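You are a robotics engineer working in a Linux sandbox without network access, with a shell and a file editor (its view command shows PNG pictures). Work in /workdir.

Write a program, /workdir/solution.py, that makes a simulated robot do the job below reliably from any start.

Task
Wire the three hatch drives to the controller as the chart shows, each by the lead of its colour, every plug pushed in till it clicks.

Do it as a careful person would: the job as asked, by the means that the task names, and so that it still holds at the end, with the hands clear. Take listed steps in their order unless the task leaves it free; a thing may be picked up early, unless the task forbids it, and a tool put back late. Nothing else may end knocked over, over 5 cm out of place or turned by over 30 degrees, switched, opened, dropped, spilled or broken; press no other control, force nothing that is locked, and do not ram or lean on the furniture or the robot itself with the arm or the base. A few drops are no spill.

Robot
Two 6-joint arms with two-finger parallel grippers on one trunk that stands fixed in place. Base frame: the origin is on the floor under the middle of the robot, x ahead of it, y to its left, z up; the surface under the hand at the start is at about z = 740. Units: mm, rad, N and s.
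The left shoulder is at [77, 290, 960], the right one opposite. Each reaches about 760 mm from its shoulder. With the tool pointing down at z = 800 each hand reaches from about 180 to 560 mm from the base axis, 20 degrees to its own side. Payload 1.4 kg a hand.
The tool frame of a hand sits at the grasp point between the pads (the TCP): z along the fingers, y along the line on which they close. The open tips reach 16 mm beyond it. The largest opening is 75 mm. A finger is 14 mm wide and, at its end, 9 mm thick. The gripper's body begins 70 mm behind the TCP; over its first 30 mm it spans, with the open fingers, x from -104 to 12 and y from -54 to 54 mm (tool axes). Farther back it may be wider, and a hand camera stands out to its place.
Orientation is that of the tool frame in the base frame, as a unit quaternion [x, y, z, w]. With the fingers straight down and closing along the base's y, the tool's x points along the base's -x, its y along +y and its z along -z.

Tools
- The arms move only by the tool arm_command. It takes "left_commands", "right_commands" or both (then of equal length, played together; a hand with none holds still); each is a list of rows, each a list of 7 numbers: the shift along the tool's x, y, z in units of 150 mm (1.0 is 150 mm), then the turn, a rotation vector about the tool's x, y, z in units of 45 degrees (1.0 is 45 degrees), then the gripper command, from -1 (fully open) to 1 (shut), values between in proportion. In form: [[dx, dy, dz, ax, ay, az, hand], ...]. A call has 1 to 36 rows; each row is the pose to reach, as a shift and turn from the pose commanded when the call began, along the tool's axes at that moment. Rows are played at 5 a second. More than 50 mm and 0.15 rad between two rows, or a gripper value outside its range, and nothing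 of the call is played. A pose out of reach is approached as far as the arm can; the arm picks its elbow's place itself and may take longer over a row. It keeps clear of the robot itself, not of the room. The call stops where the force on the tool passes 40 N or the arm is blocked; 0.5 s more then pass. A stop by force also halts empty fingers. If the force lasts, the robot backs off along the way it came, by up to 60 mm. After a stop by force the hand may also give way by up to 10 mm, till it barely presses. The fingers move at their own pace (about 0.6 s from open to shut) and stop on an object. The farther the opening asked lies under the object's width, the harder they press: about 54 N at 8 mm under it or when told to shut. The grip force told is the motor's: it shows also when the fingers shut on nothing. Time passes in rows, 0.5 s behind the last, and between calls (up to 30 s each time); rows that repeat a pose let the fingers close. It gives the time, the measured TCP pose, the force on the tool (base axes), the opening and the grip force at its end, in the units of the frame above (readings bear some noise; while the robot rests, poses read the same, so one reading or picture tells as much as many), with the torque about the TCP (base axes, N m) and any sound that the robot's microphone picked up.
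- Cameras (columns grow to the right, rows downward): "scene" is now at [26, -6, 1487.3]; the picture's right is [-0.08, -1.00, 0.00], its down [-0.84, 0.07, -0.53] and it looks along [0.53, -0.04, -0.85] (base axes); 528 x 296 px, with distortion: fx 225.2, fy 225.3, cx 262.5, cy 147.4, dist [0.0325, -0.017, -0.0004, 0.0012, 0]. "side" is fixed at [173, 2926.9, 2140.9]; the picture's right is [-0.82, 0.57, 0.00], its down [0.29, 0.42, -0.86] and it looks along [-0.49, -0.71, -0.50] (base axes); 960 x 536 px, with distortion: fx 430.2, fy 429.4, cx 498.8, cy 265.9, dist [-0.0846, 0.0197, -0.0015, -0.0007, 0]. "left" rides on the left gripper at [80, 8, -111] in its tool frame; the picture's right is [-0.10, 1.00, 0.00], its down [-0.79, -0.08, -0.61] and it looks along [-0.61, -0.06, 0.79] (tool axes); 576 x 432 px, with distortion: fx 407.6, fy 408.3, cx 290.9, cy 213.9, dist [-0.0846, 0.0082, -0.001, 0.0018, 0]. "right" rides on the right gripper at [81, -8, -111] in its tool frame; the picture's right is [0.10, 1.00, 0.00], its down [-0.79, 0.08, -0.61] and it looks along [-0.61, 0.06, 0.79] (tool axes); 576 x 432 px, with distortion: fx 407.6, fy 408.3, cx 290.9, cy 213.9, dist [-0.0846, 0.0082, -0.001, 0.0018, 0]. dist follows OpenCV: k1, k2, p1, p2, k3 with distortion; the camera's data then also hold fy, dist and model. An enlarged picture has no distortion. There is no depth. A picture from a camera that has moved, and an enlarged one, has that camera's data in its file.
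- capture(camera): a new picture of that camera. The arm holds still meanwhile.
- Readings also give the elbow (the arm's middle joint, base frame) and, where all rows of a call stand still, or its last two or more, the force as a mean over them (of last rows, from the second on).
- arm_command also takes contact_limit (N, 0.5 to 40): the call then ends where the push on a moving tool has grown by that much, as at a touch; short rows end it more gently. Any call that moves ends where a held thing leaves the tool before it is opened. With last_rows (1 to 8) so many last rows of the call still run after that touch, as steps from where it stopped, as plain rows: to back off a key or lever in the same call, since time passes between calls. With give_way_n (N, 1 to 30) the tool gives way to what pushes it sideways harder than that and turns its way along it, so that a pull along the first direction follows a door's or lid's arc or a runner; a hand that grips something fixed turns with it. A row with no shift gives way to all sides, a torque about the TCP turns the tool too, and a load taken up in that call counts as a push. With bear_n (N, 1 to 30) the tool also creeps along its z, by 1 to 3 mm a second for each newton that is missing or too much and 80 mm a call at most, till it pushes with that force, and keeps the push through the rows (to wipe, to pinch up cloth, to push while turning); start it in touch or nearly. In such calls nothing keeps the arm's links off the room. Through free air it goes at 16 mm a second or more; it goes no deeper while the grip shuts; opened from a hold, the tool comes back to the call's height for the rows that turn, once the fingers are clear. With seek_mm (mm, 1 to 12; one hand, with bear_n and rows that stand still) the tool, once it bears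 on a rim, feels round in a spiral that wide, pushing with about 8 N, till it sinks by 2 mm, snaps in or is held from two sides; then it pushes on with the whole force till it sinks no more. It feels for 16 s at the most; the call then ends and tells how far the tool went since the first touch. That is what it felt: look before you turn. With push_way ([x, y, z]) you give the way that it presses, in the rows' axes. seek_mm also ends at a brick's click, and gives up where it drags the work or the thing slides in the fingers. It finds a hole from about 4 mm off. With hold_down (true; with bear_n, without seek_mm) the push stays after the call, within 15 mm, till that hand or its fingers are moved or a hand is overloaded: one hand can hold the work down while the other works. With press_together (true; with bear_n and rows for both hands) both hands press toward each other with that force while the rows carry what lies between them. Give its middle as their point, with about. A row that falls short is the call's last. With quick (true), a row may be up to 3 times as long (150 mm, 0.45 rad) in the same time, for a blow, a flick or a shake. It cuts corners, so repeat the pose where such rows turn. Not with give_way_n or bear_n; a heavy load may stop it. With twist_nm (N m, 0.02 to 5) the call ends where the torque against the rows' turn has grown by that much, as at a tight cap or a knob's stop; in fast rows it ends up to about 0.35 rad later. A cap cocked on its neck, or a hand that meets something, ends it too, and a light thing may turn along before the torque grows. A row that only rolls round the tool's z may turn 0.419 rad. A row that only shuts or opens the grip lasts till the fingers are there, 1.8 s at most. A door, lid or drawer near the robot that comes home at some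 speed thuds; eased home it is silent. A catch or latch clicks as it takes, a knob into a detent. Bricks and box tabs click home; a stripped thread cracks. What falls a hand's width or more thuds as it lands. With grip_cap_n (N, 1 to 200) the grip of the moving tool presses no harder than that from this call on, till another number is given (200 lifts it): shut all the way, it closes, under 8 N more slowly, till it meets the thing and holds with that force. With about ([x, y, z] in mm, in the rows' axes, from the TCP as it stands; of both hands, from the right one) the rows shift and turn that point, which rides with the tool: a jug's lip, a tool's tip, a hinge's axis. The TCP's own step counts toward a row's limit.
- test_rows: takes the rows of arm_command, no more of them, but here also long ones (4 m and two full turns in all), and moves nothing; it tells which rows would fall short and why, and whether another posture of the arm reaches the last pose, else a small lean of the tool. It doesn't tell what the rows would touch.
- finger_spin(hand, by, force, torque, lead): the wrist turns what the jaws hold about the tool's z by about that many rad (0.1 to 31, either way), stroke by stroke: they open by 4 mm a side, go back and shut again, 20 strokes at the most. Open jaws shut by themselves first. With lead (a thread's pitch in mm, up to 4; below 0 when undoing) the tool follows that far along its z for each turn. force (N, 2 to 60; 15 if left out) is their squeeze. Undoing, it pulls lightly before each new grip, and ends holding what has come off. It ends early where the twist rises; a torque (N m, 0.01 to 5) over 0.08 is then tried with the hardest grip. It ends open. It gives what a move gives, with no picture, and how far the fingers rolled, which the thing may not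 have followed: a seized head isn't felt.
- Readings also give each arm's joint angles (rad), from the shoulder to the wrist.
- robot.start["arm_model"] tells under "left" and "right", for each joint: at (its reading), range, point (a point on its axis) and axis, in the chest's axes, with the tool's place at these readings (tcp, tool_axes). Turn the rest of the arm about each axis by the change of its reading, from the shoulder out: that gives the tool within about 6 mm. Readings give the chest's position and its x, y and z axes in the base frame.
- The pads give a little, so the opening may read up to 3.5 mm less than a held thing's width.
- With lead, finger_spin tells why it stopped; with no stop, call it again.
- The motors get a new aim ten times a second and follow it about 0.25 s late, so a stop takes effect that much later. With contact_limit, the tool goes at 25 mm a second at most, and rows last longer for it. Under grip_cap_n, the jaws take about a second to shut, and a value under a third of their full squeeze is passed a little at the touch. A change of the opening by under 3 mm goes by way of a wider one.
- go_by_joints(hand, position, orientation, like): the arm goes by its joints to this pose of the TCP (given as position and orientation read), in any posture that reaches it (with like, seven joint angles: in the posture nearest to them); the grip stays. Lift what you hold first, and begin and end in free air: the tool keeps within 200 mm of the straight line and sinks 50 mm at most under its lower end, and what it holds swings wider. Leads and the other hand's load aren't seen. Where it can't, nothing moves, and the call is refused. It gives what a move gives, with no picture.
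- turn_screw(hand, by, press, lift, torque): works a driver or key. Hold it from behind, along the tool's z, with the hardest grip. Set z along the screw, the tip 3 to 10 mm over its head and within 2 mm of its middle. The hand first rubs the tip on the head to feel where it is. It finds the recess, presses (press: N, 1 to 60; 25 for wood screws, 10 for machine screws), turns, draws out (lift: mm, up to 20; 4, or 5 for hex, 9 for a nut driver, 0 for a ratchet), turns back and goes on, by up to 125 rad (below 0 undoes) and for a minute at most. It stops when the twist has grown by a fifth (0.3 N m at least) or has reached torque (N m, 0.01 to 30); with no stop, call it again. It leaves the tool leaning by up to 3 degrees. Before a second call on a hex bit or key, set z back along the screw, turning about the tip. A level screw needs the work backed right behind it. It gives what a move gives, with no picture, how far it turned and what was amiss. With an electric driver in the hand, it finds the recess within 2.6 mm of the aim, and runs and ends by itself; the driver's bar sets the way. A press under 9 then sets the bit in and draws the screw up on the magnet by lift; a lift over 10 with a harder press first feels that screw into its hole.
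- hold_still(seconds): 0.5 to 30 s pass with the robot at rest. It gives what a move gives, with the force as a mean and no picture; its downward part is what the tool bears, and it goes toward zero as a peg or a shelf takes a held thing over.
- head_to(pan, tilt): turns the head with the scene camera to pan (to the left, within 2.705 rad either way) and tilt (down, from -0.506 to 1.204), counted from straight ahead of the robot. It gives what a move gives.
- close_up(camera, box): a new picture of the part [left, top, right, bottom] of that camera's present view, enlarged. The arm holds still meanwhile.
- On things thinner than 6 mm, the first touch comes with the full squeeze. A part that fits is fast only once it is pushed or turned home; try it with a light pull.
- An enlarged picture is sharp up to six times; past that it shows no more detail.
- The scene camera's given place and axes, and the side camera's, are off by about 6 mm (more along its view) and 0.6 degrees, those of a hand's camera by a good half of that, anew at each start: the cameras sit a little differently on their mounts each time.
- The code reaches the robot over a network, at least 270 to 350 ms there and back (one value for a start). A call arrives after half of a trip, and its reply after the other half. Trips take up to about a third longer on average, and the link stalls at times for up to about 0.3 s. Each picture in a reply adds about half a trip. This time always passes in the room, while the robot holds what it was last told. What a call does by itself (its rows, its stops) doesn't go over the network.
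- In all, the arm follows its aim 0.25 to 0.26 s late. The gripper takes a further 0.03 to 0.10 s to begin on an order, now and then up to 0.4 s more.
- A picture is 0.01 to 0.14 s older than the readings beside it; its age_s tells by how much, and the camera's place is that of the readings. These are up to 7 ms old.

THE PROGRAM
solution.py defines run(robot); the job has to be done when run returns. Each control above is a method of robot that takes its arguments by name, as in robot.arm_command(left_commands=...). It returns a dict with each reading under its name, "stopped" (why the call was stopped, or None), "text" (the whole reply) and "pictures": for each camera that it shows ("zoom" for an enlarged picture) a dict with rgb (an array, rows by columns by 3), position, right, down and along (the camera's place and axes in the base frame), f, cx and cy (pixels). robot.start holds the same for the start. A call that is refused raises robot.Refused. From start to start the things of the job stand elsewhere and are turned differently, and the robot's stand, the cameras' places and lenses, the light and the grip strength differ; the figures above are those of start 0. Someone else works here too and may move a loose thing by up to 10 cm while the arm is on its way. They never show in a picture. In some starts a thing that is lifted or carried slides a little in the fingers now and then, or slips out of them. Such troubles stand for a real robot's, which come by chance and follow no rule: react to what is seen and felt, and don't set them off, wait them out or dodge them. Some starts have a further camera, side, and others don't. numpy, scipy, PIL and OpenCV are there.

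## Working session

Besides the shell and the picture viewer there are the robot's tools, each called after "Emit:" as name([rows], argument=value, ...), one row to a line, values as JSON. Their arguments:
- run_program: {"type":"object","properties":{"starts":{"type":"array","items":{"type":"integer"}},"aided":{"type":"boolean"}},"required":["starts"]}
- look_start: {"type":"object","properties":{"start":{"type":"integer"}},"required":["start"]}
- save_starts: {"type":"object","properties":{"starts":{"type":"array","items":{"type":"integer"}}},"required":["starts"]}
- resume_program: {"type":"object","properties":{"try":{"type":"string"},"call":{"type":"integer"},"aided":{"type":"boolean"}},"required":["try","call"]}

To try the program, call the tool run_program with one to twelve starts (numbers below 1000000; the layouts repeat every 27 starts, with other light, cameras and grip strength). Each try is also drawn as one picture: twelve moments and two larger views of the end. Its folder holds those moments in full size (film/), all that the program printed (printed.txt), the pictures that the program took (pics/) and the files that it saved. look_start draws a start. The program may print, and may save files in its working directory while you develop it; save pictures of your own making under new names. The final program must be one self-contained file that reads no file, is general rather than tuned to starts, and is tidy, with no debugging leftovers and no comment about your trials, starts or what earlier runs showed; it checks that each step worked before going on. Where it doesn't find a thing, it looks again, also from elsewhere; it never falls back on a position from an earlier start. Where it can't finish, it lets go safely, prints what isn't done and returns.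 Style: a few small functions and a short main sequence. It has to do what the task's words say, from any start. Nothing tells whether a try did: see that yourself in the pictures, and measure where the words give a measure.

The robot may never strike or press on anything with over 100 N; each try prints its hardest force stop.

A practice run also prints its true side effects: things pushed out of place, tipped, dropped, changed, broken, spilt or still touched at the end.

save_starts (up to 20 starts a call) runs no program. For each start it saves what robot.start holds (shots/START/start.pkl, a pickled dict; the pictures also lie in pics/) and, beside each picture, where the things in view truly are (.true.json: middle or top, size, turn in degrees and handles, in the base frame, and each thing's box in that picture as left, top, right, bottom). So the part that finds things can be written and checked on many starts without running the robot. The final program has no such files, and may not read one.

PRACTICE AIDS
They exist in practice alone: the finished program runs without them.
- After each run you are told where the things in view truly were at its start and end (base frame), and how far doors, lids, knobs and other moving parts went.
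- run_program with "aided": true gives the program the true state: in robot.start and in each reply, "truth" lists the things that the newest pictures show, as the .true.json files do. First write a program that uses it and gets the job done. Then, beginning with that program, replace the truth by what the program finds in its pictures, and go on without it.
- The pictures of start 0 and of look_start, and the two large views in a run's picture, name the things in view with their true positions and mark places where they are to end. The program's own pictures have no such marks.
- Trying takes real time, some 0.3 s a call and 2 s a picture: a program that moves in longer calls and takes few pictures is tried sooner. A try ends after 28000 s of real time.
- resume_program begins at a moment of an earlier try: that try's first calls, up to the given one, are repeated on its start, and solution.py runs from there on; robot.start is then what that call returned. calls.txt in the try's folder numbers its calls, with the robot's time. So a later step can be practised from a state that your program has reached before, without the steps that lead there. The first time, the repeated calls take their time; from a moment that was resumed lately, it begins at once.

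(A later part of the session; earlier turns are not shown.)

View /workdir/tmp/m.png

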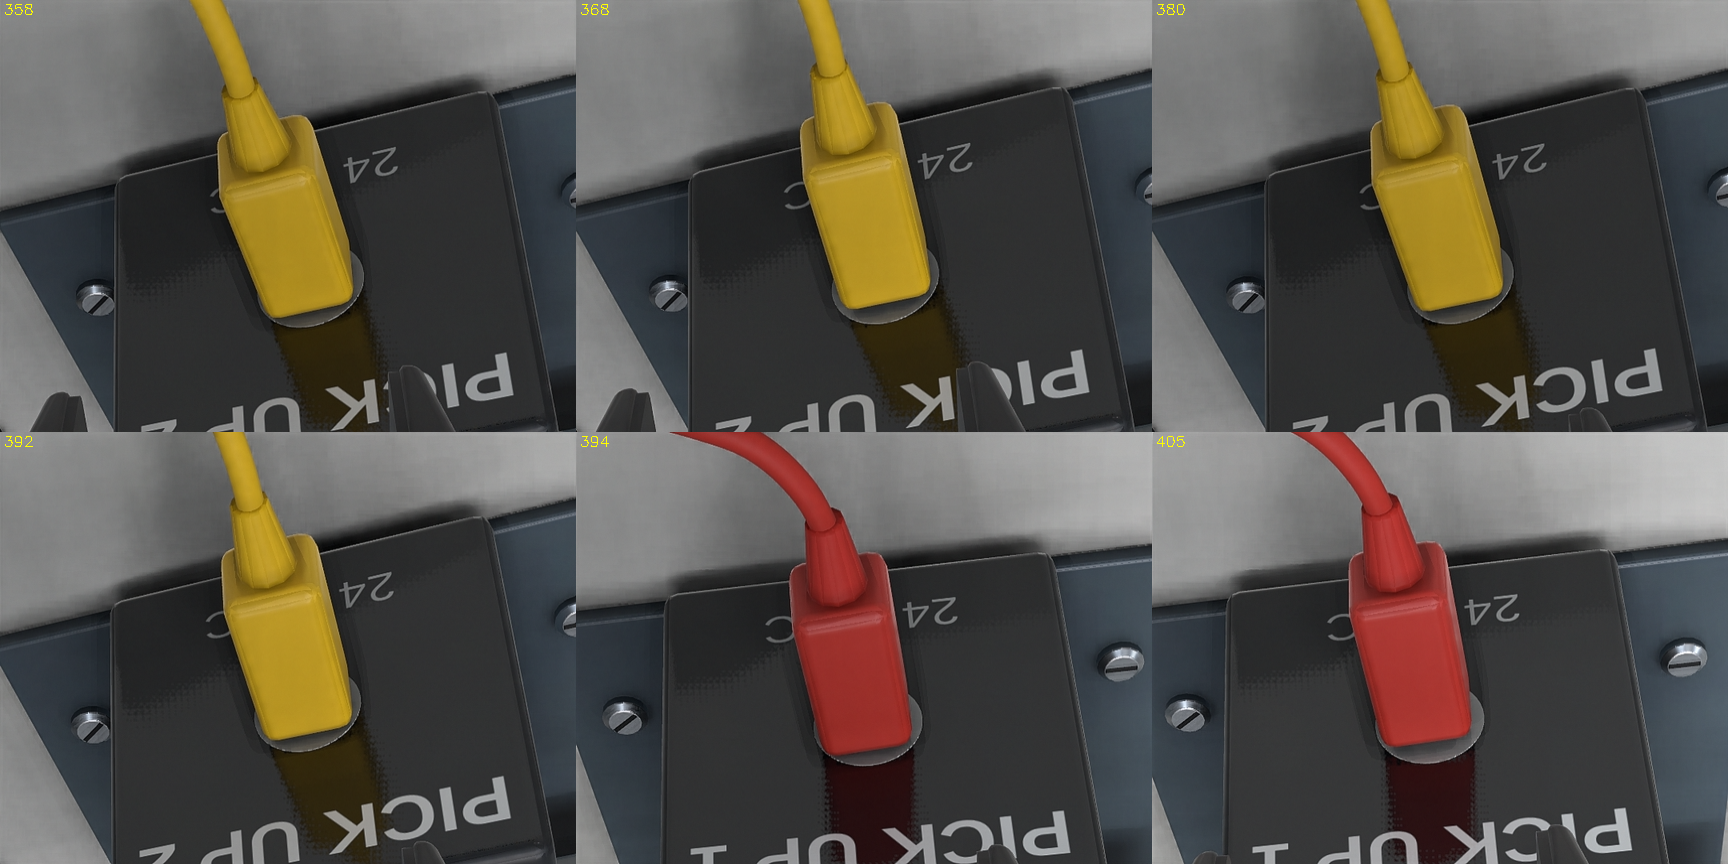

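```bash
cd /workdir && cat dev/dbg.py && cat dev/build.sh && wc -l dev/main.py && sed -n 1,420p dev/main.py
```

```text
import pickle, time, traceback, numpy as np, cv2
from scipy.spatial.transform import Rotation
np.set_printoptions(precision=1,suppress=True,linewidth=220)
PEEK=False; STOP=None; LIMIT=1700; STORE=[]
class Abort(BaseException): pass
LOG=[]; TILES=[]; FITS=[]; OUT=[]; ECHO=False
class Proxy:
    def __init__(s,robot): s._r=robot; s.start=robot.start; s.Refused=robot.Refused; LOG.append(('start',{},robot.start))
    def __getattr__(s,n):
        def f(**k):
            r=getattr(s._r,n)(**k); q=dict(r)
            q['pictures']={c:{a:b for a,b in p.items() if a!='rgb'} for c,p in r.get('pictures',{}).items()}
            LOG.append((n,k,q))
            if r.get('time_s',0)>LIMIT: raise Abort()
            return r
        return f
def say(*a):
    t=f'{len(LOG)-1:3d} '+' '.join(f'{v:.1f}' if isinstance(v,float) else str(v) for v in a); OUT.append(t)
    if ECHO: print(t)
    if STOP and a[0]==STOP: raise Abort()
def truth(end,rel=False):
    for n,k,r in LOG[::-1]:
        if n in('capture','close_up'):
            ts=[t for t in r.get('truth',[]) if t['name']==end.colour+' plug']
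            if not ts: return ''
            ref=end.socket if rel else end.lies
            t=min(ts,key=lambda t:np.linalg.norm(np.array(t['centre'])-ref))
            return f"T{np.array(t['centre']).astype(int)} {t['tilt']}"
def fit(p,model,edges,share): FITS.append((p,model,edges,share)); del FITS[:-6]
def tile(im,label):
    im=cv2.resize(im,(384,288),interpolation=cv2.INTER_AREA); cv2.putText(im,f'{len(LOG)-1} {label}',(3,14),0,.5,(0,255,255),1); TILES.append(im)
def show(p,label): tile(p.rgb[...,::-1].copy(),label)
def patch(p):
    n=patch.n=getattr(patch,'n',-1)+1; TILES[-1][-48:,n%3*62:n%3*62+60]=cv2.resize(p,(60,48))[...,None]
def store(arm,after=False,**k): STORE.append(dict(k,call=len(LOG)-1 if after else len(LOG),side=arm.side,errors=arm.errors.copy(),readings={a:b for a,b in arm.readings.items() if a not in('pictures','truth')},hold=arm.hold))
def peek(end):
    if not PEEK or 'truth' not in LOG[0][2]: return ''
    end.arm.zoom(end.arm.held(),60); return truth(end,True)
def keep(label,last=6):
    if not FITS: return
    p=FITS[-1][0]; im=p.rgb[...,::-1].copy()
    for q,m,e,s in FITS[-last:]:
        if q is p:
            for a in m: cv2.circle(im,tuple(np.round(a).astype(int).tolist()),1,(255,0,255),-1)
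            for a in e: cv2.circle(im,tuple(np.round(a).astype(int).tolist()),1,(0,255,0),-1)
    tile(im,label)
def reply(arm):
    r=arm.readings
    odd=[l for l in r['text'].splitlines() if not l.startswith(('time_s','left_','right_','left joints','right joints','chest','head pan','stops so'))]
    if odd: say('   !',' | '.join(odd)[:200])
def moved(arm,tool,within,k):
    if 1: say('   mv',k,(arm.tool()-tool)[:3,3],np.degrees(Rotation.from_matrix(arm.tool()[:3,:3]@tool[:3,:3].T).as_rotvec()))
def save(prefix=''):
    open(prefix+'trace.txt','w').write('\n'.join(OUT)+'\n')
    for k in range(0,len(TILES),20):
        t=TILES[k:k+20]; t+=[t[0]*0]*(-len(t)%5); cv2.imwrite(f'{prefix}dbg{k//20}.jpg',np.vstack([np.hstack(t[i:i+5]) for i in range(0,len(t),5)]))
def wrap(run):
    def go(robot):
        for l in(LOG,TILES,FITS,OUT,STORE): l.clear()
        t=time.process_time()
        try: run(Proxy(robot))
        except Abort: say('ABORT'); print('ABORT')
        except Exception: say(traceback.format_exc()); raise
        finally:
            say('cpu',time.process_time()-t,'time',max(r.get('time_s',0) for _,_,r in LOG))
            if not ECHO: pickle.dump(LOG,open('log.pkl','wb')); pickle.dump(STORE,open('store.pkl','wb')); save()
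    return go
def snap(arm,label): show(arm.look(),label)
TEST=True; PULL=False
def pull():
    pull.n=getattr(pull,'n',-1)+1; return (14,18,22)[pull.n%3]
#!/bin/bash
# build.sh dev|final
cd /workdir
if [ "$1" = final ]; then grep -v '#D$' dev/main.py > solution.py; else cp dev/main.py solution.py; fi
python3 -c "import solution" && wc -l solution.py
1080 dev/main.py
"""Wire three hatch drives to their controller as the chart shows, guided by the two hand cameras.

Poses are 4 x 4 matrices in the base frame and lengths are in mm. A plug's frame lies in the middle of its body, with x
toward the pin. A hold is a plug's pose in the tool frame. The left hand serves the drives, the right the controller.
"""
from collections import namedtuple
from contextlib import suppress
from dataclasses import dataclass
from itertools import accumulate, combinations, product

import cv2
import numpy as np
from numpy.linalg import inv, norm
from scipy import ndimage
from scipy.spatial.transform import Rotation
import sys; sys.path.insert(0, "/workdir/dev"); import dbg  #D

TABLE = 740.0
PLUG_LEVEL = TABLE + 7.5
SOCKET_LEVEL = TABLE + 42
BOX_TOP = TABLE + 80
TRAVEL_LEVEL = BOX_TOP + 32
AISLE = 290.0  # an x with free air between the robot's stand and the boxes
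COLOURS = ("red", "yellow", "blue")
RING_RADIUS = 9.18
LEAD_LENGTH = 600.0
BODY, BODY_EDGE = np.array([14.9, 7.42, 7.42]), 2.0
SEAT = 15.9  # the middle of a plug that is home stands less far before its ring
EMPTY_GRIP = 0.8  # fingers that shut on nothing read less
SQUARE_GRIP = (11.0, 15.2)  # what they read on the flats of a plug
FINGERTIP = np.array([6.0, 0, 16])  # the fingertips' rear corners in the tool frame
AHEAD, DOWN = np.array([1.0, 0, 0]), np.array([0, 0, -1.0])
CLEAR_RAY = np.array([-0.41, 0, 0.912])  # a line of sight of the hand camera that passes the fingers
JOINTS = [0, 1, 3, 4, 5, 6]
FRICTION = np.radians([0.2, 0.65, 0.52, 0.42, 0.28, 0.24])  # how far each joint trails its command
FOLDED = 2.68  # with the elbow bent more, a hand that points down may meet the shoulder
STIFFNESS = np.array([80e3, 80e3, 80e3, 10e3, 10e3, 10e3])  # N mm per rad
SURVEY = [(290, 250, 990, 0, 0), (290, 250, 990, 0, 25), (290, 250, 990, 0, 50), (300, 330, 950, 35, 5),
          (380, 150, 920, -10, 25), (380, 330, 900, 0, 35), (330, 250, 900, 80, 20), (280, 200, 930, -30, -10)]
MORE_SURVEY = [(340, y, 900, 0, pitch) for pitch in (30, 20) for y in (420, 300, 180, 60)]
TABLE_MAP = np.array([[1.0, 0, 120], [0, 1, -650], [0, 0, PLUG_LEVEL], [0, 0, 1]])  # map pixel to table point
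TABLE_MAP_SIZE = (580, 1300)
OWN_BODY = np.array([[[-500, -900, 0], [176, 900, 845]], [[-500, -900, 0], [128, 900, 1300]]])  # the stand and the trunk


class Trouble(Exception):
    """A step did not work."""


# Geometry

def turn(vector):
    vector = np.asarray(vector, float)
    angle = norm(vector, axis=-1)[..., None, None] + 1e-12
    cross = np.cross(np.eye(3), vector[..., None, :]) / angle
    return np.eye(3) + np.sin(angle) * cross + (1 - np.cos(angle)) * cross @ cross


def turn_vector(pose):
    return Rotation.from_matrix(pose[:3, :3]).as_rotvec()


def rigid(shift, axes=np.eye(3)):
    pose = np.zeros(np.shape(shift)[:-1] + (4, 4))
    pose[..., :3, :3], pose[..., :3, 3], pose[..., 3, 3] = axes, shift, 1
    return pose


def frame(position, yaw=0.0, pitch=0.0, roll=0.0):
    yaw, pitch, roll = np.radians([yaw, pitch, roll])
    return rigid(position, turn([0, 0, yaw]) @ turn([0, -pitch, 0]) @ turn([roll, 0, 0]))


def hand(position, yaw=0.0, pitch=0.0):
    """Tool pose with the fingers leaning forward from straight down by pitch."""
    return frame(position, yaw, pitch) * [-1, 1, -1, 1]


class Grip(namedtuple("Grip", "back height pitch skew flip roll", defaults=(0, 0, 0))):
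    """A way to take a plug or its lead, with the fingertips that far behind the plug's middle and that high over it."""

    @property
    def pose(self):
        """The tool in the plug's frame."""
        return frame([-self.back, 0, self.height], roll=self.roll) @ hand([0, 0, 0], self.flip + self.skew, self.pitch) @ rigid(-FINGERTIP)

    @property
    def hold(self):
        """The closing fingers turn the plug square to them."""
        return inv(self._replace(skew=0, roll=0).pose)

    @property
    def opening(self):
        return (25 if self.back < BODY[0] else 17) + 0.4 * abs(self.skew)


PLUGGING = Grip(13, -4.5, 40)


def raised(pose, height, lean=0):
    """Higher up, and toward the aisle: by lean, or the more the higher it is."""
    lean = max(lean, height / 4 - 5)
    return rigid([np.clip(AISLE - pose[0, 3], -lean, lean), 0, height]) @ pose


def overhead(pose):
    return raised(pose, max(0, TRAVEL_LEVEL - pose[2, 3]))


def heading(pose):
    return np.degrees(np.arctan2(pose[1, 0], pose[0, 0]))


def apply(pose, points):
    return (pose[..., :3, :3] @ np.asarray(points, float)[..., None])[..., 0] + pose[..., :3, 3]


def subdivide(start, end):
    """Poses up to the end, no farther apart than two rows may be."""
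    step = inv(start) @ end
    count = int(max(norm(step[:3, 3]) / 48, norm(turn_vector(step)) / 0.145)) + 1
    return [start @ rigid(share * step[:3, 3], turn(share * turn_vector(step))) for share in np.arange(1, count + 1) / count]


def chain(pivots, turns):
    """Motion of each link when the joints at these pivots turn by these rotation vectors."""
    steps = rigid(pivots) @ rigid(0 * pivots, turn(turns)) @ rigid(-pivots)
    return np.array(list(accumulate(np.moveaxis(steps, -3, 0), np.matmul)))


def minimise(misfit, x, rounds):
    """Robust Gauss-Newton; misfit gives the errors of the measurements and of the priors, in standard deviations."""
    for left in range(rounds, 0, -1):
        errors, priors = misfit(x)
        both = np.r_[errors, priors]
        slopes = np.array([(np.concatenate(misfit(x + step)) - both) * 1e3 for step in 1e-3 * np.eye(len(x))]).T
        weights = np.r_[1 / np.hypot(1, errors / (2 * left)), np.ones(len(priors))]
        x = x - np.linalg.lstsq(slopes * weights[:, None], both * weights, rcond=None)[0]
    return x


def body_points():
    ways = np.array([frame([0, 0, 0], yaw, pitch)[:3, 0] for yaw, pitch in product(range(5, 360, 10), range(-85, 90, 10))])
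    return np.sign(ways) * (BODY - BODY_EDGE) + BODY_EDGE * ways


def finger_points(side, opening, bulge=0):
    tip = np.array([[6, 0, 16], [6, 7, 16], [-5, 7, 16], [-5, 0, 16]])
    root = np.array([[12, 0, -62], [12, 20, -62], [-95, 20 + bulge / 4, bulge - 62], [-95, 0, bulge - 62]])
    return (np.linspace(tip, root, 40).reshape(-1, 3) + [0, opening / 2, 0]) * [1, side, 1]


BODY_POINTS = body_points()
RING_POINTS = turn(np.radians(np.arange(0, 360, 5))[:, None] * [1, 0, 0]) @ [0, 0, RING_RADIUS]
HOUSING_POINTS = np.array([*product(np.linspace(-104, 12, 9), np.linspace(-54, 54, 7), (-70, -100)), *product((40, 70, 100), (-28, 0, 28), (-92, -130))])


def clearance(tool, opening, boxes):
    """How far the hand stays from the boxes. The fingers' front edges touch sooner than they seem to."""
    points = np.r_[finger_points(1, opening, 28), finger_points(-1, opening, 28), HOUSING_POINTS]
    points = (tool[..., :3, :3] @ points.T + tool[..., :3, 3:])[..., None, :, :]
    return np.maximum(boxes[:, 0, :, None] - points, points - boxes[:, 1, :, None]).max(-2).min()


# Pictures

def camera_pose(data):
    return rigid(data["position"], np.array([data["right"], data["down"], data["along"]]).T)


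class Picture:
    """An undistorted picture of a hand camera."""

    def __init__(self, data, arm):
        self.rgb = data["rgb"]
        self.lens = np.array([[data["f"], 0, data["cx"]], [0, data["f"], data["cy"]], [0, 0, 1]])
        if "dist" in data:
            given = self.lens + np.diag([0, data["fy"] - data["f"], 0])
            self.rgb = cv2.undistort(self.rgb, given, np.array(data["dist"], float), None, self.lens)
        self.posture, self.pose_read = arm.posture(arm.angles()), camera_pose(data)
        self.pose = true_camera(self.posture, self.pose_read, arm.errors)
        self.fingers = self.finger_mask(arm.tool(), arm.read("grip_width"))

    def project(self, points):
        local = apply(inv(self.pose), points) @ self.lens.T
        return local[..., :2] / local[..., 2:]

    def scale(self, point):
        """Pixels to the mm at that point; negative behind the camera."""
        return self.lens[0, 0] / apply(inv(self.pose), point)[2]

    def on_level(self, pixel, level):
        ray = self.pose[:3, :3] @ inv(self.lens) @ [*pixel, 1]
        return self.pose[:3, 3] + ray * (level - self.pose[2, 3]) / ray[2]

    def table_map(self, mask):
        to_pixel = self.lens @ (inv(self.pose) @ TABLE_MAP)[:3]
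        return cv2.warpPerspective(mask.astype(np.float32), to_pixel, TABLE_MAP_SIZE, flags=cv2.INTER_LINEAR | cv2.WARP_INVERSE_MAP) > 0.5

    def channels(self):
        return cv2.GaussianBlur(self.rgb.astype(np.float32), (0, 0), 0.7).transpose(2, 0, 1) + 4

    def chroma(self, colour):
        r, g, b = self.channels()
        return {"red": r - g, "yellow": g - b, "blue": b - g}[colour]

    def mask(self, colour):
        r, g, b = channels = self.channels()
        least = 0.3 * np.maximum(channels.max(0), 45)
        if colour == "red":
            return (r - np.maximum(g, b) > least) & (g - b < 0.25 * r)
        if colour == "yellow":
            return (np.minimum(r, 1.15 * g) - b > least) & (g - b > 0.25 * r) & (r > 0.9 * g)
        return (1.3 * (b - np.maximum(1.1 * r, g)) > least) & (r < 0.6 * b)

    def thickness(self, colour):
        """How deep each pixel lies in that colour; none at the picture's edge, beyond which nothing is known."""
        return depth_inside(np.pad(self.mask(colour)[1:-1, 1:-1], 1))

    def leads(self, but=None):
        return np.any([self.mask(colour) for colour in COLOURS if colour != but], 0)

    def finger_mask(self, tool, opening):
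        covered = np.zeros(self.rgb.shape[:2], np.uint8)
        for side in (-1, 1):
            pixels = self.project(apply(tool, finger_points(side, opening)))
            cv2.fillConvexPoly(covered, cv2.convexHull(pixels.astype(np.int32)), 1)
        return covered > 0


def depth_inside(mask):
    return cv2.distanceTransform(mask.astype(np.uint8), cv2.DIST_L2, 5)


def sample(image, pixels):
    return ndimage.map_coordinates(image.astype(np.float32), [pixels[..., 1], pixels[..., 0]], order=1, mode="nearest")


def outline(pixels, count=90):
    """Weights that blend the pixels into places spread round their hull, and the outward normals there."""
    first = cv2.convexHull(pixels.astype(np.float32), returnPoints=False)[:, 0]
    second = np.roll(first, -1)
    sides = pixels[second] - pixels[first]
    lengths = np.r_[0, np.cumsum(norm(sides, axis=1))]
    share, side = np.modf(np.interp((np.arange(count) + 0.5) / count * lengths[-1], lengths, np.arange(len(lengths))))
    side = side.astype(int)
    return np.c_[first[side], second[side]], np.c_[1 - share, share], sides[side, ::-1] * [1, -1] / norm(sides[side], axis=1)[:, None]


def fit_shape(picture, image, shape, pose_of, spread, reach, leads, trusted=True):
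    """Fit the outline of a convex shape to where image falls off. Gives its pose and the share of outline found."""
    x = np.zeros(len(spread))
    scale = picture.scale(pose_of(x)[:3, 3])
    blur, free = max(1.0, 0.15 * scale), depth_inside(~(picture.fingers | leads)) > 0.8 * scale
    for span in np.geomspace(reach, 0.5, 6):
        pairs, weights, normals = outline(picture.project(apply(pose_of(x), shape)))
        points = (shape[pairs] * weights[..., None]).sum(1)
        rim = picture.project(apply(pose_of(x), points))
        offsets = np.arange(-span * scale - 2 * blur, span * scale + 2 * blur, blur / 4)
        lines = rim[:, None] + normals[:, None] * offsets[:, None]
        fall = -10 * ndimage.gaussian_filter1d(sample(image, lines), 4, order=1, mode="nearest") * sample(trusted & free, lines)
        best = (fall * np.exp(-0.5 * (offsets / offsets[-1]) ** 2)).argmax(1)
        seen = (fall[np.arange(len(best)), best] > 0.08) & (sample(free, rim + 1.5 * scale * normals) > 0.5)
        edges = rim + normals * offsets[best, None]

        def misfit(x):
            gaps = ((edges - picture.project(apply(pose_of(x), points))) * normals).sum(1)
            return gaps[seen] / max(0.5, 0.3 * span * scale), x / spread
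        x = minimise(misfit, x, 2)
    dbg.fit(picture, picture.project(apply(pose_of(x), points)), edges[seen], (np.abs(misfit(x)[0]) < 2.5).sum() / len(seen))  #D
    return pose_of(x), (np.abs(misfit(x)[0]) < 2.5).sum() / len(seen)


def fit_plug(picture, colour, guess, spread, reach, foremost=False):
    """Refine a plug's pose; spread tells how unsure its x, y, z, yaw, pitch and roll are. Leads may hide it unless it is foremost."""
    chroma, mask = picture.chroma(colour), picture.mask(colour)
    if not mask.any():
        return guess, 0.0
    trusted = depth_inside(mask) < 1 + 1.2 * picture.scale(guess[:3, 3])
    image = np.maximum(chroma / np.percentile(chroma[mask], 70), -0.2)
    return fit_shape(picture, image, BODY_POINTS, lambda x: guess @ frame(x[:3], *x[3:]), spread, reach, not foremost and picture.leads(colour), trusted)


def fit_ring(picture, guess, spread, reach):
    pose, share = fit_shape(picture, picture.channels()[0] / 100, RING_POINTS, lambda x: rigid(guess + x), spread, reach, picture.leads())
    return pose[:3, 3], share


def fit_lying_plug(picture, colour, guess):
    """A twisted lead may hold its plug on an edge, so several rolls are tried. The roll is given apart from the pose."""
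    fits = [fit_plug(picture, colour, guess @ frame([0, 0, 0], roll=roll), [6, 6, 3, 10, 5, 12], 7) for roll in (0, -24, 24, 45)]
    plug, share = max(fits, key=lambda fit: fit[1])
    pitch, roll = np.degrees(np.arcsin(plug[2, :2]))
    dbg.say("  roll", (roll + 45) % 90 - 45, [round(fit[1], 2) for fit in fits])  #D
    return frame(plug[:3, 3], heading(plug), pitch), (roll + 45) % 90 - 45, share


def find_plugs(picture, colour, least_share):
    """Poses of the plugs of that colour that lie on the table, the best seen first. Other leads may cross them."""
    own = picture.table_map(picture.mask(colour))
    room = depth_inside(own | picture.table_map(ndimage.binary_dilation(picture.leads(colour), iterations=2)) & (depth_inside(~own) < 4.5))
    labels, count = ndimage.label(room > 6.2)
    ways = np.radians(np.arange(0, 360, 3))
    tails = -np.arange(12, 30)[:, None, None] * np.c_[np.cos(ways), np.sin(ways)]
    found = []
    for label in range(1, count + 1):
        core = np.argwhere(labels == label)
        if 8 < len(core) < 500:
            middle = np.average(core, 0, room[tuple(core.T)] - 6)[::-1]
            boots = sample(room, middle + tails).mean(0)
            guess = frame((TABLE_MAP @ [*middle, 1])[:3], np.degrees(ways[boots.argmax()]))
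            if boots.max() > 2.2 and picture.scale(guess[:3, 3]) > 0:
                found.append(fit_plug(picture, colour, guess, [5, 5, 0.3, 15, 0.1, 0.1], 3))
    return [plug for plug, share in sorted(found, key=lambda fit: -fit[1]) if share > least_share]


def follow_lead(picture, colour, plug):
    """For each 10 mm of lead seen behind a plug, the pose that the plug would have if the lead ran straight from there."""
    depth, poses = picture.thickness(colour), {0: plug}
    spot = frame(plug[:3, 3], heading(plug)) @ rigid(-20 * AHEAD)

    def thickness(pose, *along):
        return sample(depth, picture.project(apply(pose, np.outer(along, AHEAD) + 3 * DOWN))).mean() / picture.scale(pose[:3, 3])
    for back in range(30, 251, 10):
        steps = {bend: spot @ frame([0, 0, 0], bend) @ rigid(-10 * AHEAD) for bend in range(-72, 73, 4)}
        spot = steps[max(steps, key=lambda bend: thickness(steps[bend], 2, -2, -6) - abs(bend) / 100)]
        if min(thickness(spot, 4), thickness(spot, -4)) > 0.6:
            poses[back] = spot @ rigid(back * AHEAD)
    return poses


def centre_on(picture, colour, plug, back):
    """Shift a pose sideways till it lies on what is seen of that colour, that far behind the plug's middle."""
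    depth, line = picture.thickness(colour), np.array([[x - back, 0, 0 if back < BODY[0] else -4] for x in (-4, 0, 4)])
    shifts = np.arange(-16, 16.1, 0.5)
    depths = np.array([sample(depth, picture.project(apply(plug, line + [0, shift, 0]))).mean() for shift in shifts])
    if depths.max() < 0.8 * picture.scale(plug[:3, 3]):
        raise Trouble("the lead was not where it had been seen")
    dbg.say("  centre", shifts[depths.argmax()], depths.max() / picture.scale(plug[:3, 3])); dbg.fit(picture, picture.project(apply(plug, line)), picture.project(apply(plug, line + [0, shifts[depths.argmax()], 0])), 0); dbg.keep("centre")  #D
    return plug @ rigid([0, shifts[depths.argmax()], 0])


def ring_between(outer, hole):
    """Middle and radius of the ring that these two contours bound, if they do."""
    if len(outer) < 48 or not 0.04 < cv2.contourArea(hole) / cv2.contourArea(outer) < 0.32:
        return None
    centre, size, angle = cv2.fitEllipse(outer)
    to_circle = 2 * turn([0, 0, np.radians(angle)])[:2, :2] / np.maximum(size, 1e-3)
    rim, inner = ((contour[:, 0] - centre) @ to_circle for contour in (outer, hole))
    big, small = (norm(points - points.mean(0), axis=1) for points in (rim, inner))
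    if big.std() < 0.035 and small.std() < 0.16 * small.mean() and norm(inner.mean(0)) < 0.13:
        return np.r_[centre, max(size) / 2]
    return None


def find_rings(picture):
    """Pixels of the light rings round the sockets."""
    grey = cv2.resize(picture.channels().mean(0), None, fx=3, fy=3, interpolation=cv2.INTER_CUBIC)
    groups = []
    for level in np.geomspace(28, 204, 22):
        contours, links = cv2.findContours((grey > level).astype(np.uint8), cv2.RETR_CCOMP, cv2.CHAIN_APPROX_NONE)
        for hole, link in zip(contours, links[0] if contours else []):
            ring = ring_between(contours[link[3]], hole) if link[3] >= 0 else None
            if ring is not None:
                group = next((group for group in groups if norm(group[0][:2] - ring[:2]) < ring[2] / 2), None)
                groups.append([ring]) if group is None else group.append(ring)
    rings = [(np.median(group, 0) - [1, 1, 0]) / 3 for group in groups]
    return [ring[:2] for ring in rings if 0.8 < ring[2] / picture.scale(picture.on_level(ring[:2], SOCKET_LEVEL)) / RING_RADIUS < 1.35]


def find_fingertips(pictures, expected):
    """Pixels of the open fingers' tips, which are dark in all pictures."""
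    grey = np.max([picture.rgb.min(2) for picture in pictures], 0).astype(np.float32)
    tips = []
    for corner in expected.astype(int) - 30:
        patch = cv2.resize(grey[corner[1]:corner[1] + 60, corner[0]:corner[0] + 60], None, fx=4, fy=4, interpolation=cv2.INTER_CUBIC)
        rows, columns = np.nonzero(patch <= (np.percentile(patch, 5) + np.median(patch)) / 2)
        tips.append(corner + (np.array([columns[rows < rows.min() + 12].mean(), rows.min()]) - 1.5) / 4)
    return np.array(tips)


# The chart

def find_bar(picture, colour):
    """Right end and run of the chart's line of that colour. The hand camera sees the chart upside down."""
    labels, count = ndimage.label(picture.mask(colour))
    for label in np.argsort(-np.bincount(labels.ravel())[1:])[:4] + 1:
        pixels = np.argwhere(labels == label)[:, ::-1].astype(np.float32)
        middle, size, angle = cv2.minAreaRect(pixels)
        run = turn([0, 0, np.radians(angle)])[:2, np.argmax(size)] * max(size)
        if 50 < max(size) and 6 * min(size) < max(size) < 30 * min(size) and len(pixels) > 0.65 * np.prod(size) and abs(run[1]) < abs(run[0]):
            run *= -np.sign(run[0])
            return middle + run / 2, run
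    raise Trouble(f"no {colour} line seen on the chart")


def read_letter(picture, end, run):
    """The letter on the tile at the end of a line, told by how many holes it has."""
    down, right = np.mgrid[-0.24:0.24:96j, -0.06:0.54:120j][..., None]
    patch = sample(picture.channels()[0], end + right * run + down * run[::-1] * [-1, 1]).clip(0, 255).astype(np.uint8)
    light = patch > cv2.threshold(patch, 0, 1, cv2.THRESH_OTSU)[0]
    labels, _ = ndimage.label(light)
    sizes = np.bincount(labels.ravel())
    sizes[np.r_[0, labels[0], labels[-1], labels[:, 0], labels[:, -1]]] = 0
    letter = labels == sizes.argmax()
    holes = (np.bincount(ndimage.label(ndimage.binary_fill_holes(letter) & ~letter)[0].ravel())[1:] > 0.015 * sizes.max()).sum()
    dbg.patch(patch)  #D
    if not 200 < sizes.max() < 2000 or holes > 2:
        raise Trouble("a letter of the chart is not clear")
    return "CAB"[holes]


def read_chart(arm, controller):
    """Colour and controller socket for drives 1, 2 and 3."""
    for (distance, height), aside in product(((680, 95), (600, 120), (560, 70)), (-85, -150, -20, 60)):
        spot = controller + [250, aside, height]
        if arm.face(spot, distance, (38, 45, 32), 0):
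            picture = arm.zoom(spot, 560)
            dbg.show(picture, "chart")  #D
            try:
```

```bash
cd /workdir && sed -n 420,800p dev/main.py
```

```text
            try:
                rows = sorted(((colour, *find_bar(picture, colour)) for colour in COLOURS), key=lambda row: -row[1][1])
                chart = [(colour, read_letter(picture, end, run)) for colour, end, run in rows]
            except Trouble:
                continue
            if len({letter for _, letter in chart}) == 3:
                return chart
    raise Trouble("the chart could not be read")


# The arms. Their errors are 6 joint offsets, 4 sags, 6 joint gains, and the shift and turn of the camera on its mount.

Posture = namedtuple("Posture", "angles pivots spindles tool loads")
USUAL_ERRORS = np.r_[[0] * 6, 0.02, 0.08, 0.4, 0.2, [0] * 12]
ERROR_SPREAD = np.r_[1.5, 2.5, 2.5, 3, 2, 2.5, 0.1, 0.2, 0.6, 0.5, [1] * 6, 2.5, 2.5, 6, 0.3, 0.3, 0.3]
MIDDLE_ANGLES = np.array([0, 0.8, 1.0, 1.1, 1.57, 0])


def bend(posture, errors):
    """The motion that takes a pose of the hand as read to the true one."""
    sag = np.r_[0, errors[6:10], 0] * (posture.loads - [0, 7, 4.5, 0, 0, 0])
    slips = np.radians(errors[:6] + sag + errors[10:16] * (posture.angles - [0, 0.4, 1.3, 1, 1.57, 0]))
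    return chain(posture.pivots, posture.spindles * slips[..., None])[-1]


def mount_error(errors):
    return rigid(errors[16:19], turn(np.radians(errors[19:])))


def true_camera(posture, pose_read, errors):
    return bend(posture, errors) @ pose_read @ mount_error(errors)


class Arm:
    def __init__(self, robot, side):
        self.robot, self.side, self.readings = robot, side, dict(robot.start)
        self.sign = 1 if side == "left" else -1
        model, chest = robot.start["arm_model"][side], np.array(robot.start["chest position"])
        self.at, self.limits, pivots, self.spindles = (np.array(model[key])[JOINTS] for key in ("at", "range", "point", "axis"))
        self.pivots, self.home = pivots + chest, rigid(model["tcp"] + chest, np.array(model["tool_axes"]).T)
        self.camera = robot.start["pictures"][side]
        self.mount = inv(self.tool_read()) @ camera_pose(self.camera)
        self.errors, self.aim, self.opening, self.hold, self.sounds = USUAL_ERRORS, self.tool_read(), 75, None, []

    def read(self, name):
        return self.readings[f"{self.side}_{name}"]

    def angles(self):
        return self.solve(self.tool_read(), np.array(self.read("joint angles"))[JOINTS])

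    def tool_read(self):
        return rigid(self.read("position"), Rotation.from_quat(self.read("orientation")).as_matrix())

    def tool(self):
        return bend(self.posture(self.angles()), self.errors) @ self.tool_read()

    def posture(self, angles):
        links = chain(self.pivots, self.spindles * (angles - self.at)[:, None])
        pivots, spindles, tool = apply(links, self.pivots), apply(links, self.spindles) - links[:, :3, 3], links[-1] @ self.home
        masses = np.array([(pivots[1] + pivots[2]) / 2, (pivots[2] + pivots[3]) / 2, pivots[4], pivots[5], 0.6 * pivots[5] + 0.4 * tool[:3, 3]])
        levers = np.cross(masses - pivots[:, None], [0, 0, -1]) @ spindles[..., None]
        return Posture(angles, pivots, spindles, tool, np.triu(levers[..., 0], -1) @ [0.012, 0.01, 0.004, 0.004, 0.007])

    def solve(self, tool_read, angles=MIDDLE_ANGLES):
        for _ in range(30):
            now = self.posture(angles)
            gap = np.r_[tool_read[:3, 3] - now.tool[:3, 3], 200 * turn_vector(tool_read @ inv(now.tool))]
            slopes = np.c_[np.cross(now.spindles, now.tool[:3, 3] - now.pivots), 200 * now.spindles]
            step = np.linalg.solve(slopes @ slopes.T + 25 * np.eye(6), slopes @ gap)
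            angles = np.clip(angles + step / max(1, 2 * np.abs(step).max()), *self.limits.T)
            if np.abs(angles - now.angles).max() < 2e-4:
                break
        return angles

    def angles_for(self, tool):
        """Joint readings at which the tool truly stands at that pose."""
        angles = self.solve(tool)
        for _ in range(3):
            angles = self.solve(inv(bend(self.posture(angles), self.errors)) @ tool, angles)
        return angles

    def reaches(self, tool, margin=0.05):
        posture = self.posture(self.angles_for(tool))
        if norm((bend(posture, self.errors) @ posture.tool - tool)[:3]) > 1 or clearance(posture.tool, 75, OWN_BODY) < 0:
            return False
        return np.abs(posture.angles[:, None] - self.limits).min() > margin

    def play(self, poses):
        """Command these poses, given as the arm reads them, and tell whether all were played."""
        poses = [pose for pair in zip([self.aim] + poses, poses) for pose in subdivide(*pair)]
        for first in range(0, len(poses), 36):
            steps = inv(self.aim) @ np.array(poses[first:first + 36])
            rows = [np.r_[step[:3, 3] / 150, turn_vector(step) / (np.pi / 4), 1 - 2 * self.opening / 75].tolist() for step in steps]
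            self.readings.update(self.robot.arm_command(**{f"{self.side}_commands": rows}))
            self.sounds += [line for line in self.readings["text"].splitlines() if line.startswith("heard")]
            dbg.reply(self)  #D
            if self.readings["stopped"] or "out of reach" in self.readings["text"]:
                self.aim = self.tool_read()
                return False
            self.aim = self.aim @ steps[-1]
        return True

    def glide(self, start, end, pace):
        """Poses that turn the joints evenly with the TCP on a line. Each joint is led by as much as it trails."""
        start, end = np.array([start, end]) + FRICTION * np.sign(end - start)
        ends = [self.posture(angles).tool[:3, 3] for angles in (start, end)]
        count = int(max(norm(ends[1] - ends[0]) / pace, np.abs(end - start).sum() / 0.12)) + 2
        poses = [rigid(place, self.posture(angles).tool[:3, :3]) for place, angles in zip(np.linspace(*ends, count), np.linspace(start, end, count))]
        return poses[1:] + poses[-1:]

    def move(self, tool, pace=30):
        return self.play(self.glide(self.angles(), self.angles_for(tool), pace))

    def approach(self, tool, way, within):
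        """Go exactly to a pose. Coming along the same way each time, the joints trail alike, so a miss can be made up."""
        goal = self.angles_for(tool)
        run_up = goal - self.angles_for(rigid(-5 * way) @ tool)
        start = goal - np.sign(run_up) * np.maximum(np.abs(run_up), 0.005)
        for _ in range(4):
            if not self.play(self.glide(self.angles(), start, 12) + self.glide(start, goal, 3.5)):
                return
            dbg.moved(self, tool, within, _)  #D
            if norm(np.cross(apply(self.tool(), FINGERTIP) - apply(tool, FINGERTIP), way)) < within:
                return
            self.aim = self.posture(goal + FRICTION * np.sign(run_up) + 0.7 * (self.angles() - goal)).tool

    def step(self, shift):
        """The joints' present aim, and their turn for a small shift of the tool."""
        tool = self.tool()
        return self.solve(self.aim, self.angles()), self.angles_for(rigid(shift) @ tool) - self.angles_for(tool)

    def advance(self, shift, pace):
        """Go on along the way of the last approach."""
        aimed, step = self.step(shift)
        shares = np.r_[np.linspace(0, 1, int(norm(shift) / pace) + 2)[1:], 1]
        return self.play([self.posture(aimed + share * step).tool for share in shares])

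    def push(self, point, depth, force):
        """Go on along +x and press. The aim leads so that the soft joints press at the point without tilting the hand."""
        aimed, step = self.step(depth * AHEAD)
        posture = self.posture(aimed)
        give = np.cross(posture.spindles, point - posture.pivots)[:, 0] / STIFFNESS
        finished = self.play([self.posture(aimed + min(1, now / 10) * step + now * give).tool for now in np.linspace(2, force, 8)])
        dbg.say(" pressed", self.held() - point, self.sounds, self.read("force"))  #D
        if finished:
            self.play([self.posture(aimed + step + now * give).tool for now in (10, 4, 0)])

    def rise(self):
        if self.tool()[2, 3] < TRAVEL_LEVEL - 10:
            self.move(overhead(self.tool()), pace=15)

    def travel(self, tool):
        """Go up, across above the boxes, and down."""
        self.rise()
        self.move(overhead(tool))
        if tool[2, 3] < TRAVEL_LEVEL:
            self.move(tool, pace=15)

    def open_to(self, opening):
        self.opening, self.hold = opening, None
        self.play([self.aim])

    def held(self):
        """Where the plug in the fingers is."""
        return apply(self.tool(), self.hold[:3, 3])

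    def park(self):
        place = hand([280, self.sign * 330, 980])
        if norm(self.tool()[:3, 3] - place[:3, 3]) > 40:
            self.travel(place)

    def face(self, point, distance=280, pitches=(0, -10, 10, 20, 30), yaw=None):
        """Bring a point into the camera's view, clear of the fingers, if the arm can."""
        if yaw is None:
            yaw = np.degrees(np.arctan2(*(point - self.pivots[0])[1::-1])) / 2
        for pitch in pitches:
            tool = hand(point, yaw, pitch) @ rigid(-self.mount[:3, 3] - distance * CLEAR_RAY)
            if tool[0, 3] > 200 and self.reaches(tool):
                self.travel(tool)
                return True
        return False

    def look(self):
        return Picture(self.robot.capture(camera=self.side)["pictures"][self.side], self)

    def zoom(self, point, width):
        """An enlarged picture that spans that many mm round a point."""
        local = apply(inv(self.tool() @ self.mount @ mount_error(self.errors)), point)
        flat, camera, size = local[:2] / local[2], self.camera, np.array(self.camera["rgb"].shape[1::-1])
        pixel = [camera["cx"], camera["cy"]] + camera["f"] * flat * (1 + camera["dist"][0] * flat @ flat)
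        half = size / 2 * np.clip(width * camera["f"] / local[2] / size[0], 1 / 6, 1)
        pixel = np.clip(pixel, half, size - half)
        reply = self.robot.close_up(camera=self.side, box=np.r_[pixel - half, pixel + half].astype(int).tolist())
        return Picture(reply["pictures"]["zoom"], self)


class Survey:
    """Rings and plugs seen from many poses. That each must stand in one place tells the arm's errors."""

    OPEN_TIPS = np.array([[6.2, -39.4, 15.6], [6.2, 39.4, 15.6]])

    def __init__(self, arm):
        self.arm, self.pictures, self.sightings, self.kinds, self.places = arm, [], [], [], np.zeros((0, 3))

    def look_from(self, x, y, z, yaw, pitch):
        self.arm.travel(hand([x, self.arm.sign * y, z], self.arm.sign * yaw, pitch))
        picture = self.arm.look()
        self.pictures.append(picture)
        for pixel in find_rings(picture):
            self.note(picture, "ring", picture.on_level(pixel, SOCKET_LEVEL))
        for colour in COLOURS:
            for plug in find_plugs(picture, colour, 0.55):
                self.note(picture, colour, np.r_[plug[:2, 3], PLUG_LEVEL])
        if self.sightings:
            self.calibrate()

    def note(self, picture, kind, place):
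        same = [mark for mark, known in enumerate(self.places) if self.kinds[mark] == kind and norm((known - place) * [0.6, 1, 1]) < 30]
        if not same:
            self.kinds.append(kind)
            self.places = np.r_[self.places, [place]]
        self.sightings.append((picture, (same + [len(self.kinds) - 1])[0], picture.project(place)))

    def calibrate(self):
        arm, (pictures, marks, pixels), lens = self.arm, zip(*self.sightings), self.pictures[0].lens
        postures = Posture(*map(np.array, zip(*(picture.posture for picture in pictures))))
        poses_read, middle = np.array([picture.pose_read for picture in pictures]), arm.posture(MIDDLE_ANGLES)
        tips = apply(inv(arm.mount), self.OPEN_TIPS) @ lens.T
        pixels = np.r_[pixels, find_fingertips(self.pictures, tips[:, :2] / tips[:, 2:])]

        def misfit(x):
            errors, places = x[:22], np.c_[x[22:].reshape(-1, 2), self.places[:, 2]]
            seen = apply(inv(true_camera(postures, poses_read, errors)), places[list(marks)])
            seen = np.r_[seen, apply(inv(arm.mount @ mount_error(errors)), self.OPEN_TIPS)] @ lens.T
            drift = (bend(middle, errors) @ middle.tool - middle.tool)[:3, 3]
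            return (seen[:, :2] / seen[:, 2:] - pixels).ravel() / 1.2, np.r_[(errors - USUAL_ERRORS) / ERROR_SPREAD, drift / 3]
        x = minimise(misfit, np.r_[arm.errors, self.places[:, :2].ravel()], 4)
        arm.errors, self.places[:, :2] = x[:22], x[22:].reshape(-1, 2)
        self.fit = np.median(np.abs(misfit(x)[0])), misfit(x)[0][-4:]  #D

    def found(self, kind):
        """Places of that kind, from the arm's own side inward."""
        return sorted((place for known, place in zip(self.kinds, self.places) if known == kind), key=lambda place: -self.arm.sign * place[1])

    def sockets(self):
        """Three evenly spaced rings in a row, from left to right, or none."""
        rows = [np.array(row[::self.arm.sign]) for row in combinations(self.found("ring"), 3)]
        rows = [row for row in rows if np.ptp(row[:, 0]) < 15 and abs(row[:, 1] @ [1, -2, 1]) < 12 and row[0, 1] - row[1, 1] > 45]
        return next((list(row) for row in rows if row[0, 0] < min(row[0, 0] for row in rows) + 50), [])

    def spots(self):
        """Places on the table before the sockets, from which all of it on this side is seen."""
        first, _, last = self.sockets()
        return [np.array([first[0] - back, y, PLUG_LEVEL]) for back in (70, 190) for y in np.linspace(first[1] + 90, last[1] - 100, 4)]


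def survey(arm):
    seen = Survey(arm)
    for view in SURVEY:
        seen.look_from(*view)
    for view in MORE_SURVEY:
        if not seen.sockets():
            seen.look_from(*view)
    dbg.say(arm.side, "sockets", np.array(seen.sockets()).ravel(), "fit", *seen.fit, len(seen.pictures), len(seen.sightings), "mount", arm.errors[16:])  #D
    if not seen.sockets():
        raise Trouble(f"the sockets on the {arm.side} were not found")
    arm.park()
    return seen


# The job

@dataclass(eq=False)
class End:
    """One end of a lead, and the socket that it belongs in."""
    colour: str
    name: str
    arm: Arm
    socket: np.ndarray
    lies: np.ndarray  # where the plug was last known to be
    spots: list  # where else to look for it
    room: np.ndarray = None  # table map of the distance to the other leads
    covered: bool = False  # whether one of them lies over the plug
    misses: tuple = ()  # where the fingers came up empty since the plug was last held
    rests: int = 0  # how often it was laid down
    seated: bool = False
    mate: "End" = None

    def facing(self, x, y=0.0, z=0.0, tilt=0.0):
        return frame(self.socket, pitch=tilt) @ rigid([x, y, z])

    def room_at(self, points):
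        return sample(self.room, np.atleast_2d(points)[:, :2] - TABLE_MAP[:2, 2]).min()


def plan(left, right):
    """The six ends, from the middle outward, so that the leads already plugged in run away from the next socket."""
    right.park()
    drives, controller = survey(left), survey(right)
    if drives.sockets()[-1][1] < controller.sockets()[0][1] + 30:
        raise Trouble("the drives could not be told from the controller")
    chart = read_chart(right, controller.sockets()[1])
    dbg.say("chart", chart)  #D
    ends = []
    for number, (colour, letter) in enumerate(chart):
        for seen, index, name in ((drives, number, f"drive {number + 1}"), (controller, "ABC".index(letter), f"controller {letter}")):
            socket = seen.sockets()[index]
            lies = next((place for place in seen.found(colour) if place[0] < socket[0] - 12), socket * [1, 1, 0] + [-120, 0, PLUG_LEVEL])
            ends.append(End(colour, name, seen.arm, socket, lies, seen.spots()))
        ends[-1].mate, ends[-2].mate = ends[-2:]
    middle = (drives.sockets()[-1][1] + controller.sockets()[0][1]) / 2
    return sorted(ends, key=lambda end: abs(end.socket[1] - middle))


def obstacles(ends):
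    """Lower and upper corners of the boxes and of the plugs that stick out of them."""
    boxes = [end.socket + [[0, -47, -50], [120, 47, BOX_TOP - SOCKET_LEVEL]] for end in ends]
    return np.array(boxes + [end.socket + [[-75, -8, -25], [0, 8, 8]] for end in ends if end.seated])


def sight(end, spot):
    """Look at a spot. If the plug is in view, note what lies round it and give what follow_lead gives."""
    arm = end.arm
    arm.opening = 75
    if arm.face(spot):
        picture = arm.look()
        dbg.show(picture, "find " + end.name)  #D
        for plug in find_plugs(picture, end.colour, 0.4):
            if plug[0, 3] < end.socket[0] - 10 and arm.sign * plug[1, 3] > -80:
                end.lies, end.room = plug[:3, 3], depth_inside(~picture.table_map(picture.leads(end.colour)))
                end.covered = end.rests < 4 and end.room_at(apply(plug, np.outer(range(-32, 16, 2), AHEAD))) < 1
                dbg.say(" found", plug[:3, 3], heading(plug), "covered" * bool(end.covered), dbg.truth(end))  #D
                return follow_lead(picture, end.colour, plug)
    return None


def locate(end):
    """Look for the plug where it was last, then all over this arm's side. After a miss, take in more of its lead."""
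    inward = np.array([0, -end.arm.sign * 90, 0]) * (len(end.misses) % 2)
    for spot in [end.lies] + sorted(end.spots, key=lambda spot: norm(spot - end.lies)):
        lead = sight(end, spot)
        if lead:
            return lead if norm(end.lies + inward - spot) < 50 else sight(end, end.lies + inward) or lead
    dbg.say("TROUBLE not found")  #D
    print(f"{end.colour} plug for {end.name}: not found")
    return None


def leeway(end, plug, grip, boxes):
    """How far the hand stays from the boxes on its way down, and the fingertips from the other leads."""
    tool = plug @ grip.pose
    gap = clearance(np.array([raised(tool, height) for height in (0, 25, 50, 75)]), grip.opening, boxes)
    return gap, end.room_at(apply(tool, FINGERTIP + [*product((0, -8), (-14, -8, 0, 8, 14), [0])]))


def can_grip(end, plug, grip, boxes, gap, room=1, margin=0.05):
    tool = plug @ grip.pose
    return min(np.subtract(leeway(end, plug, grip, boxes), [gap, room])) >= 0 and all(end.arm.reaches(pose, margin) for pose in (tool, overhead(tool)))


def plugging_grip(end, plug, boxes):
    """A grip from behind that serves for plugging in, if the plug lies well for one."""
    grips = (PLUGGING._replace(pitch=pitch, skew=skew) for pitch in (40, 44) for skew in sorted(range(-20, 21, 4), key=abs))
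    return next((grip for grip in grips if can_grip(end, plug, grip, boxes, 5)), None)


def close_on(arm, plug, grip):
    """Lower the open fingers and shut them. Tells how thick the thing between them is."""
    target, arm.opening = plug @ grip.pose, grip.opening
    arm.approach(raised(target, 17), DOWN, within=2)
    arm.advance((arm.tool() - target)[2, 3] * DOWN, pace=5)
    dbg.say(" down", (arm.tool() - target)[:3, 3])  #D
    if norm((arm.tool() - target)[:3, 3] * [1, 1, 0.5]) > 8:
        raise Trouble("the fingers did not get down")
    arm.open_to(0)
    dbg.say(" width", arm.read("grip_width"))  #D
    return arm.read("grip_width")


def awkwardness(end, plug, grip, boxes):
    """Fingers that shut on a lead would also take one that runs beside it, so they need more room than on a plug."""
```

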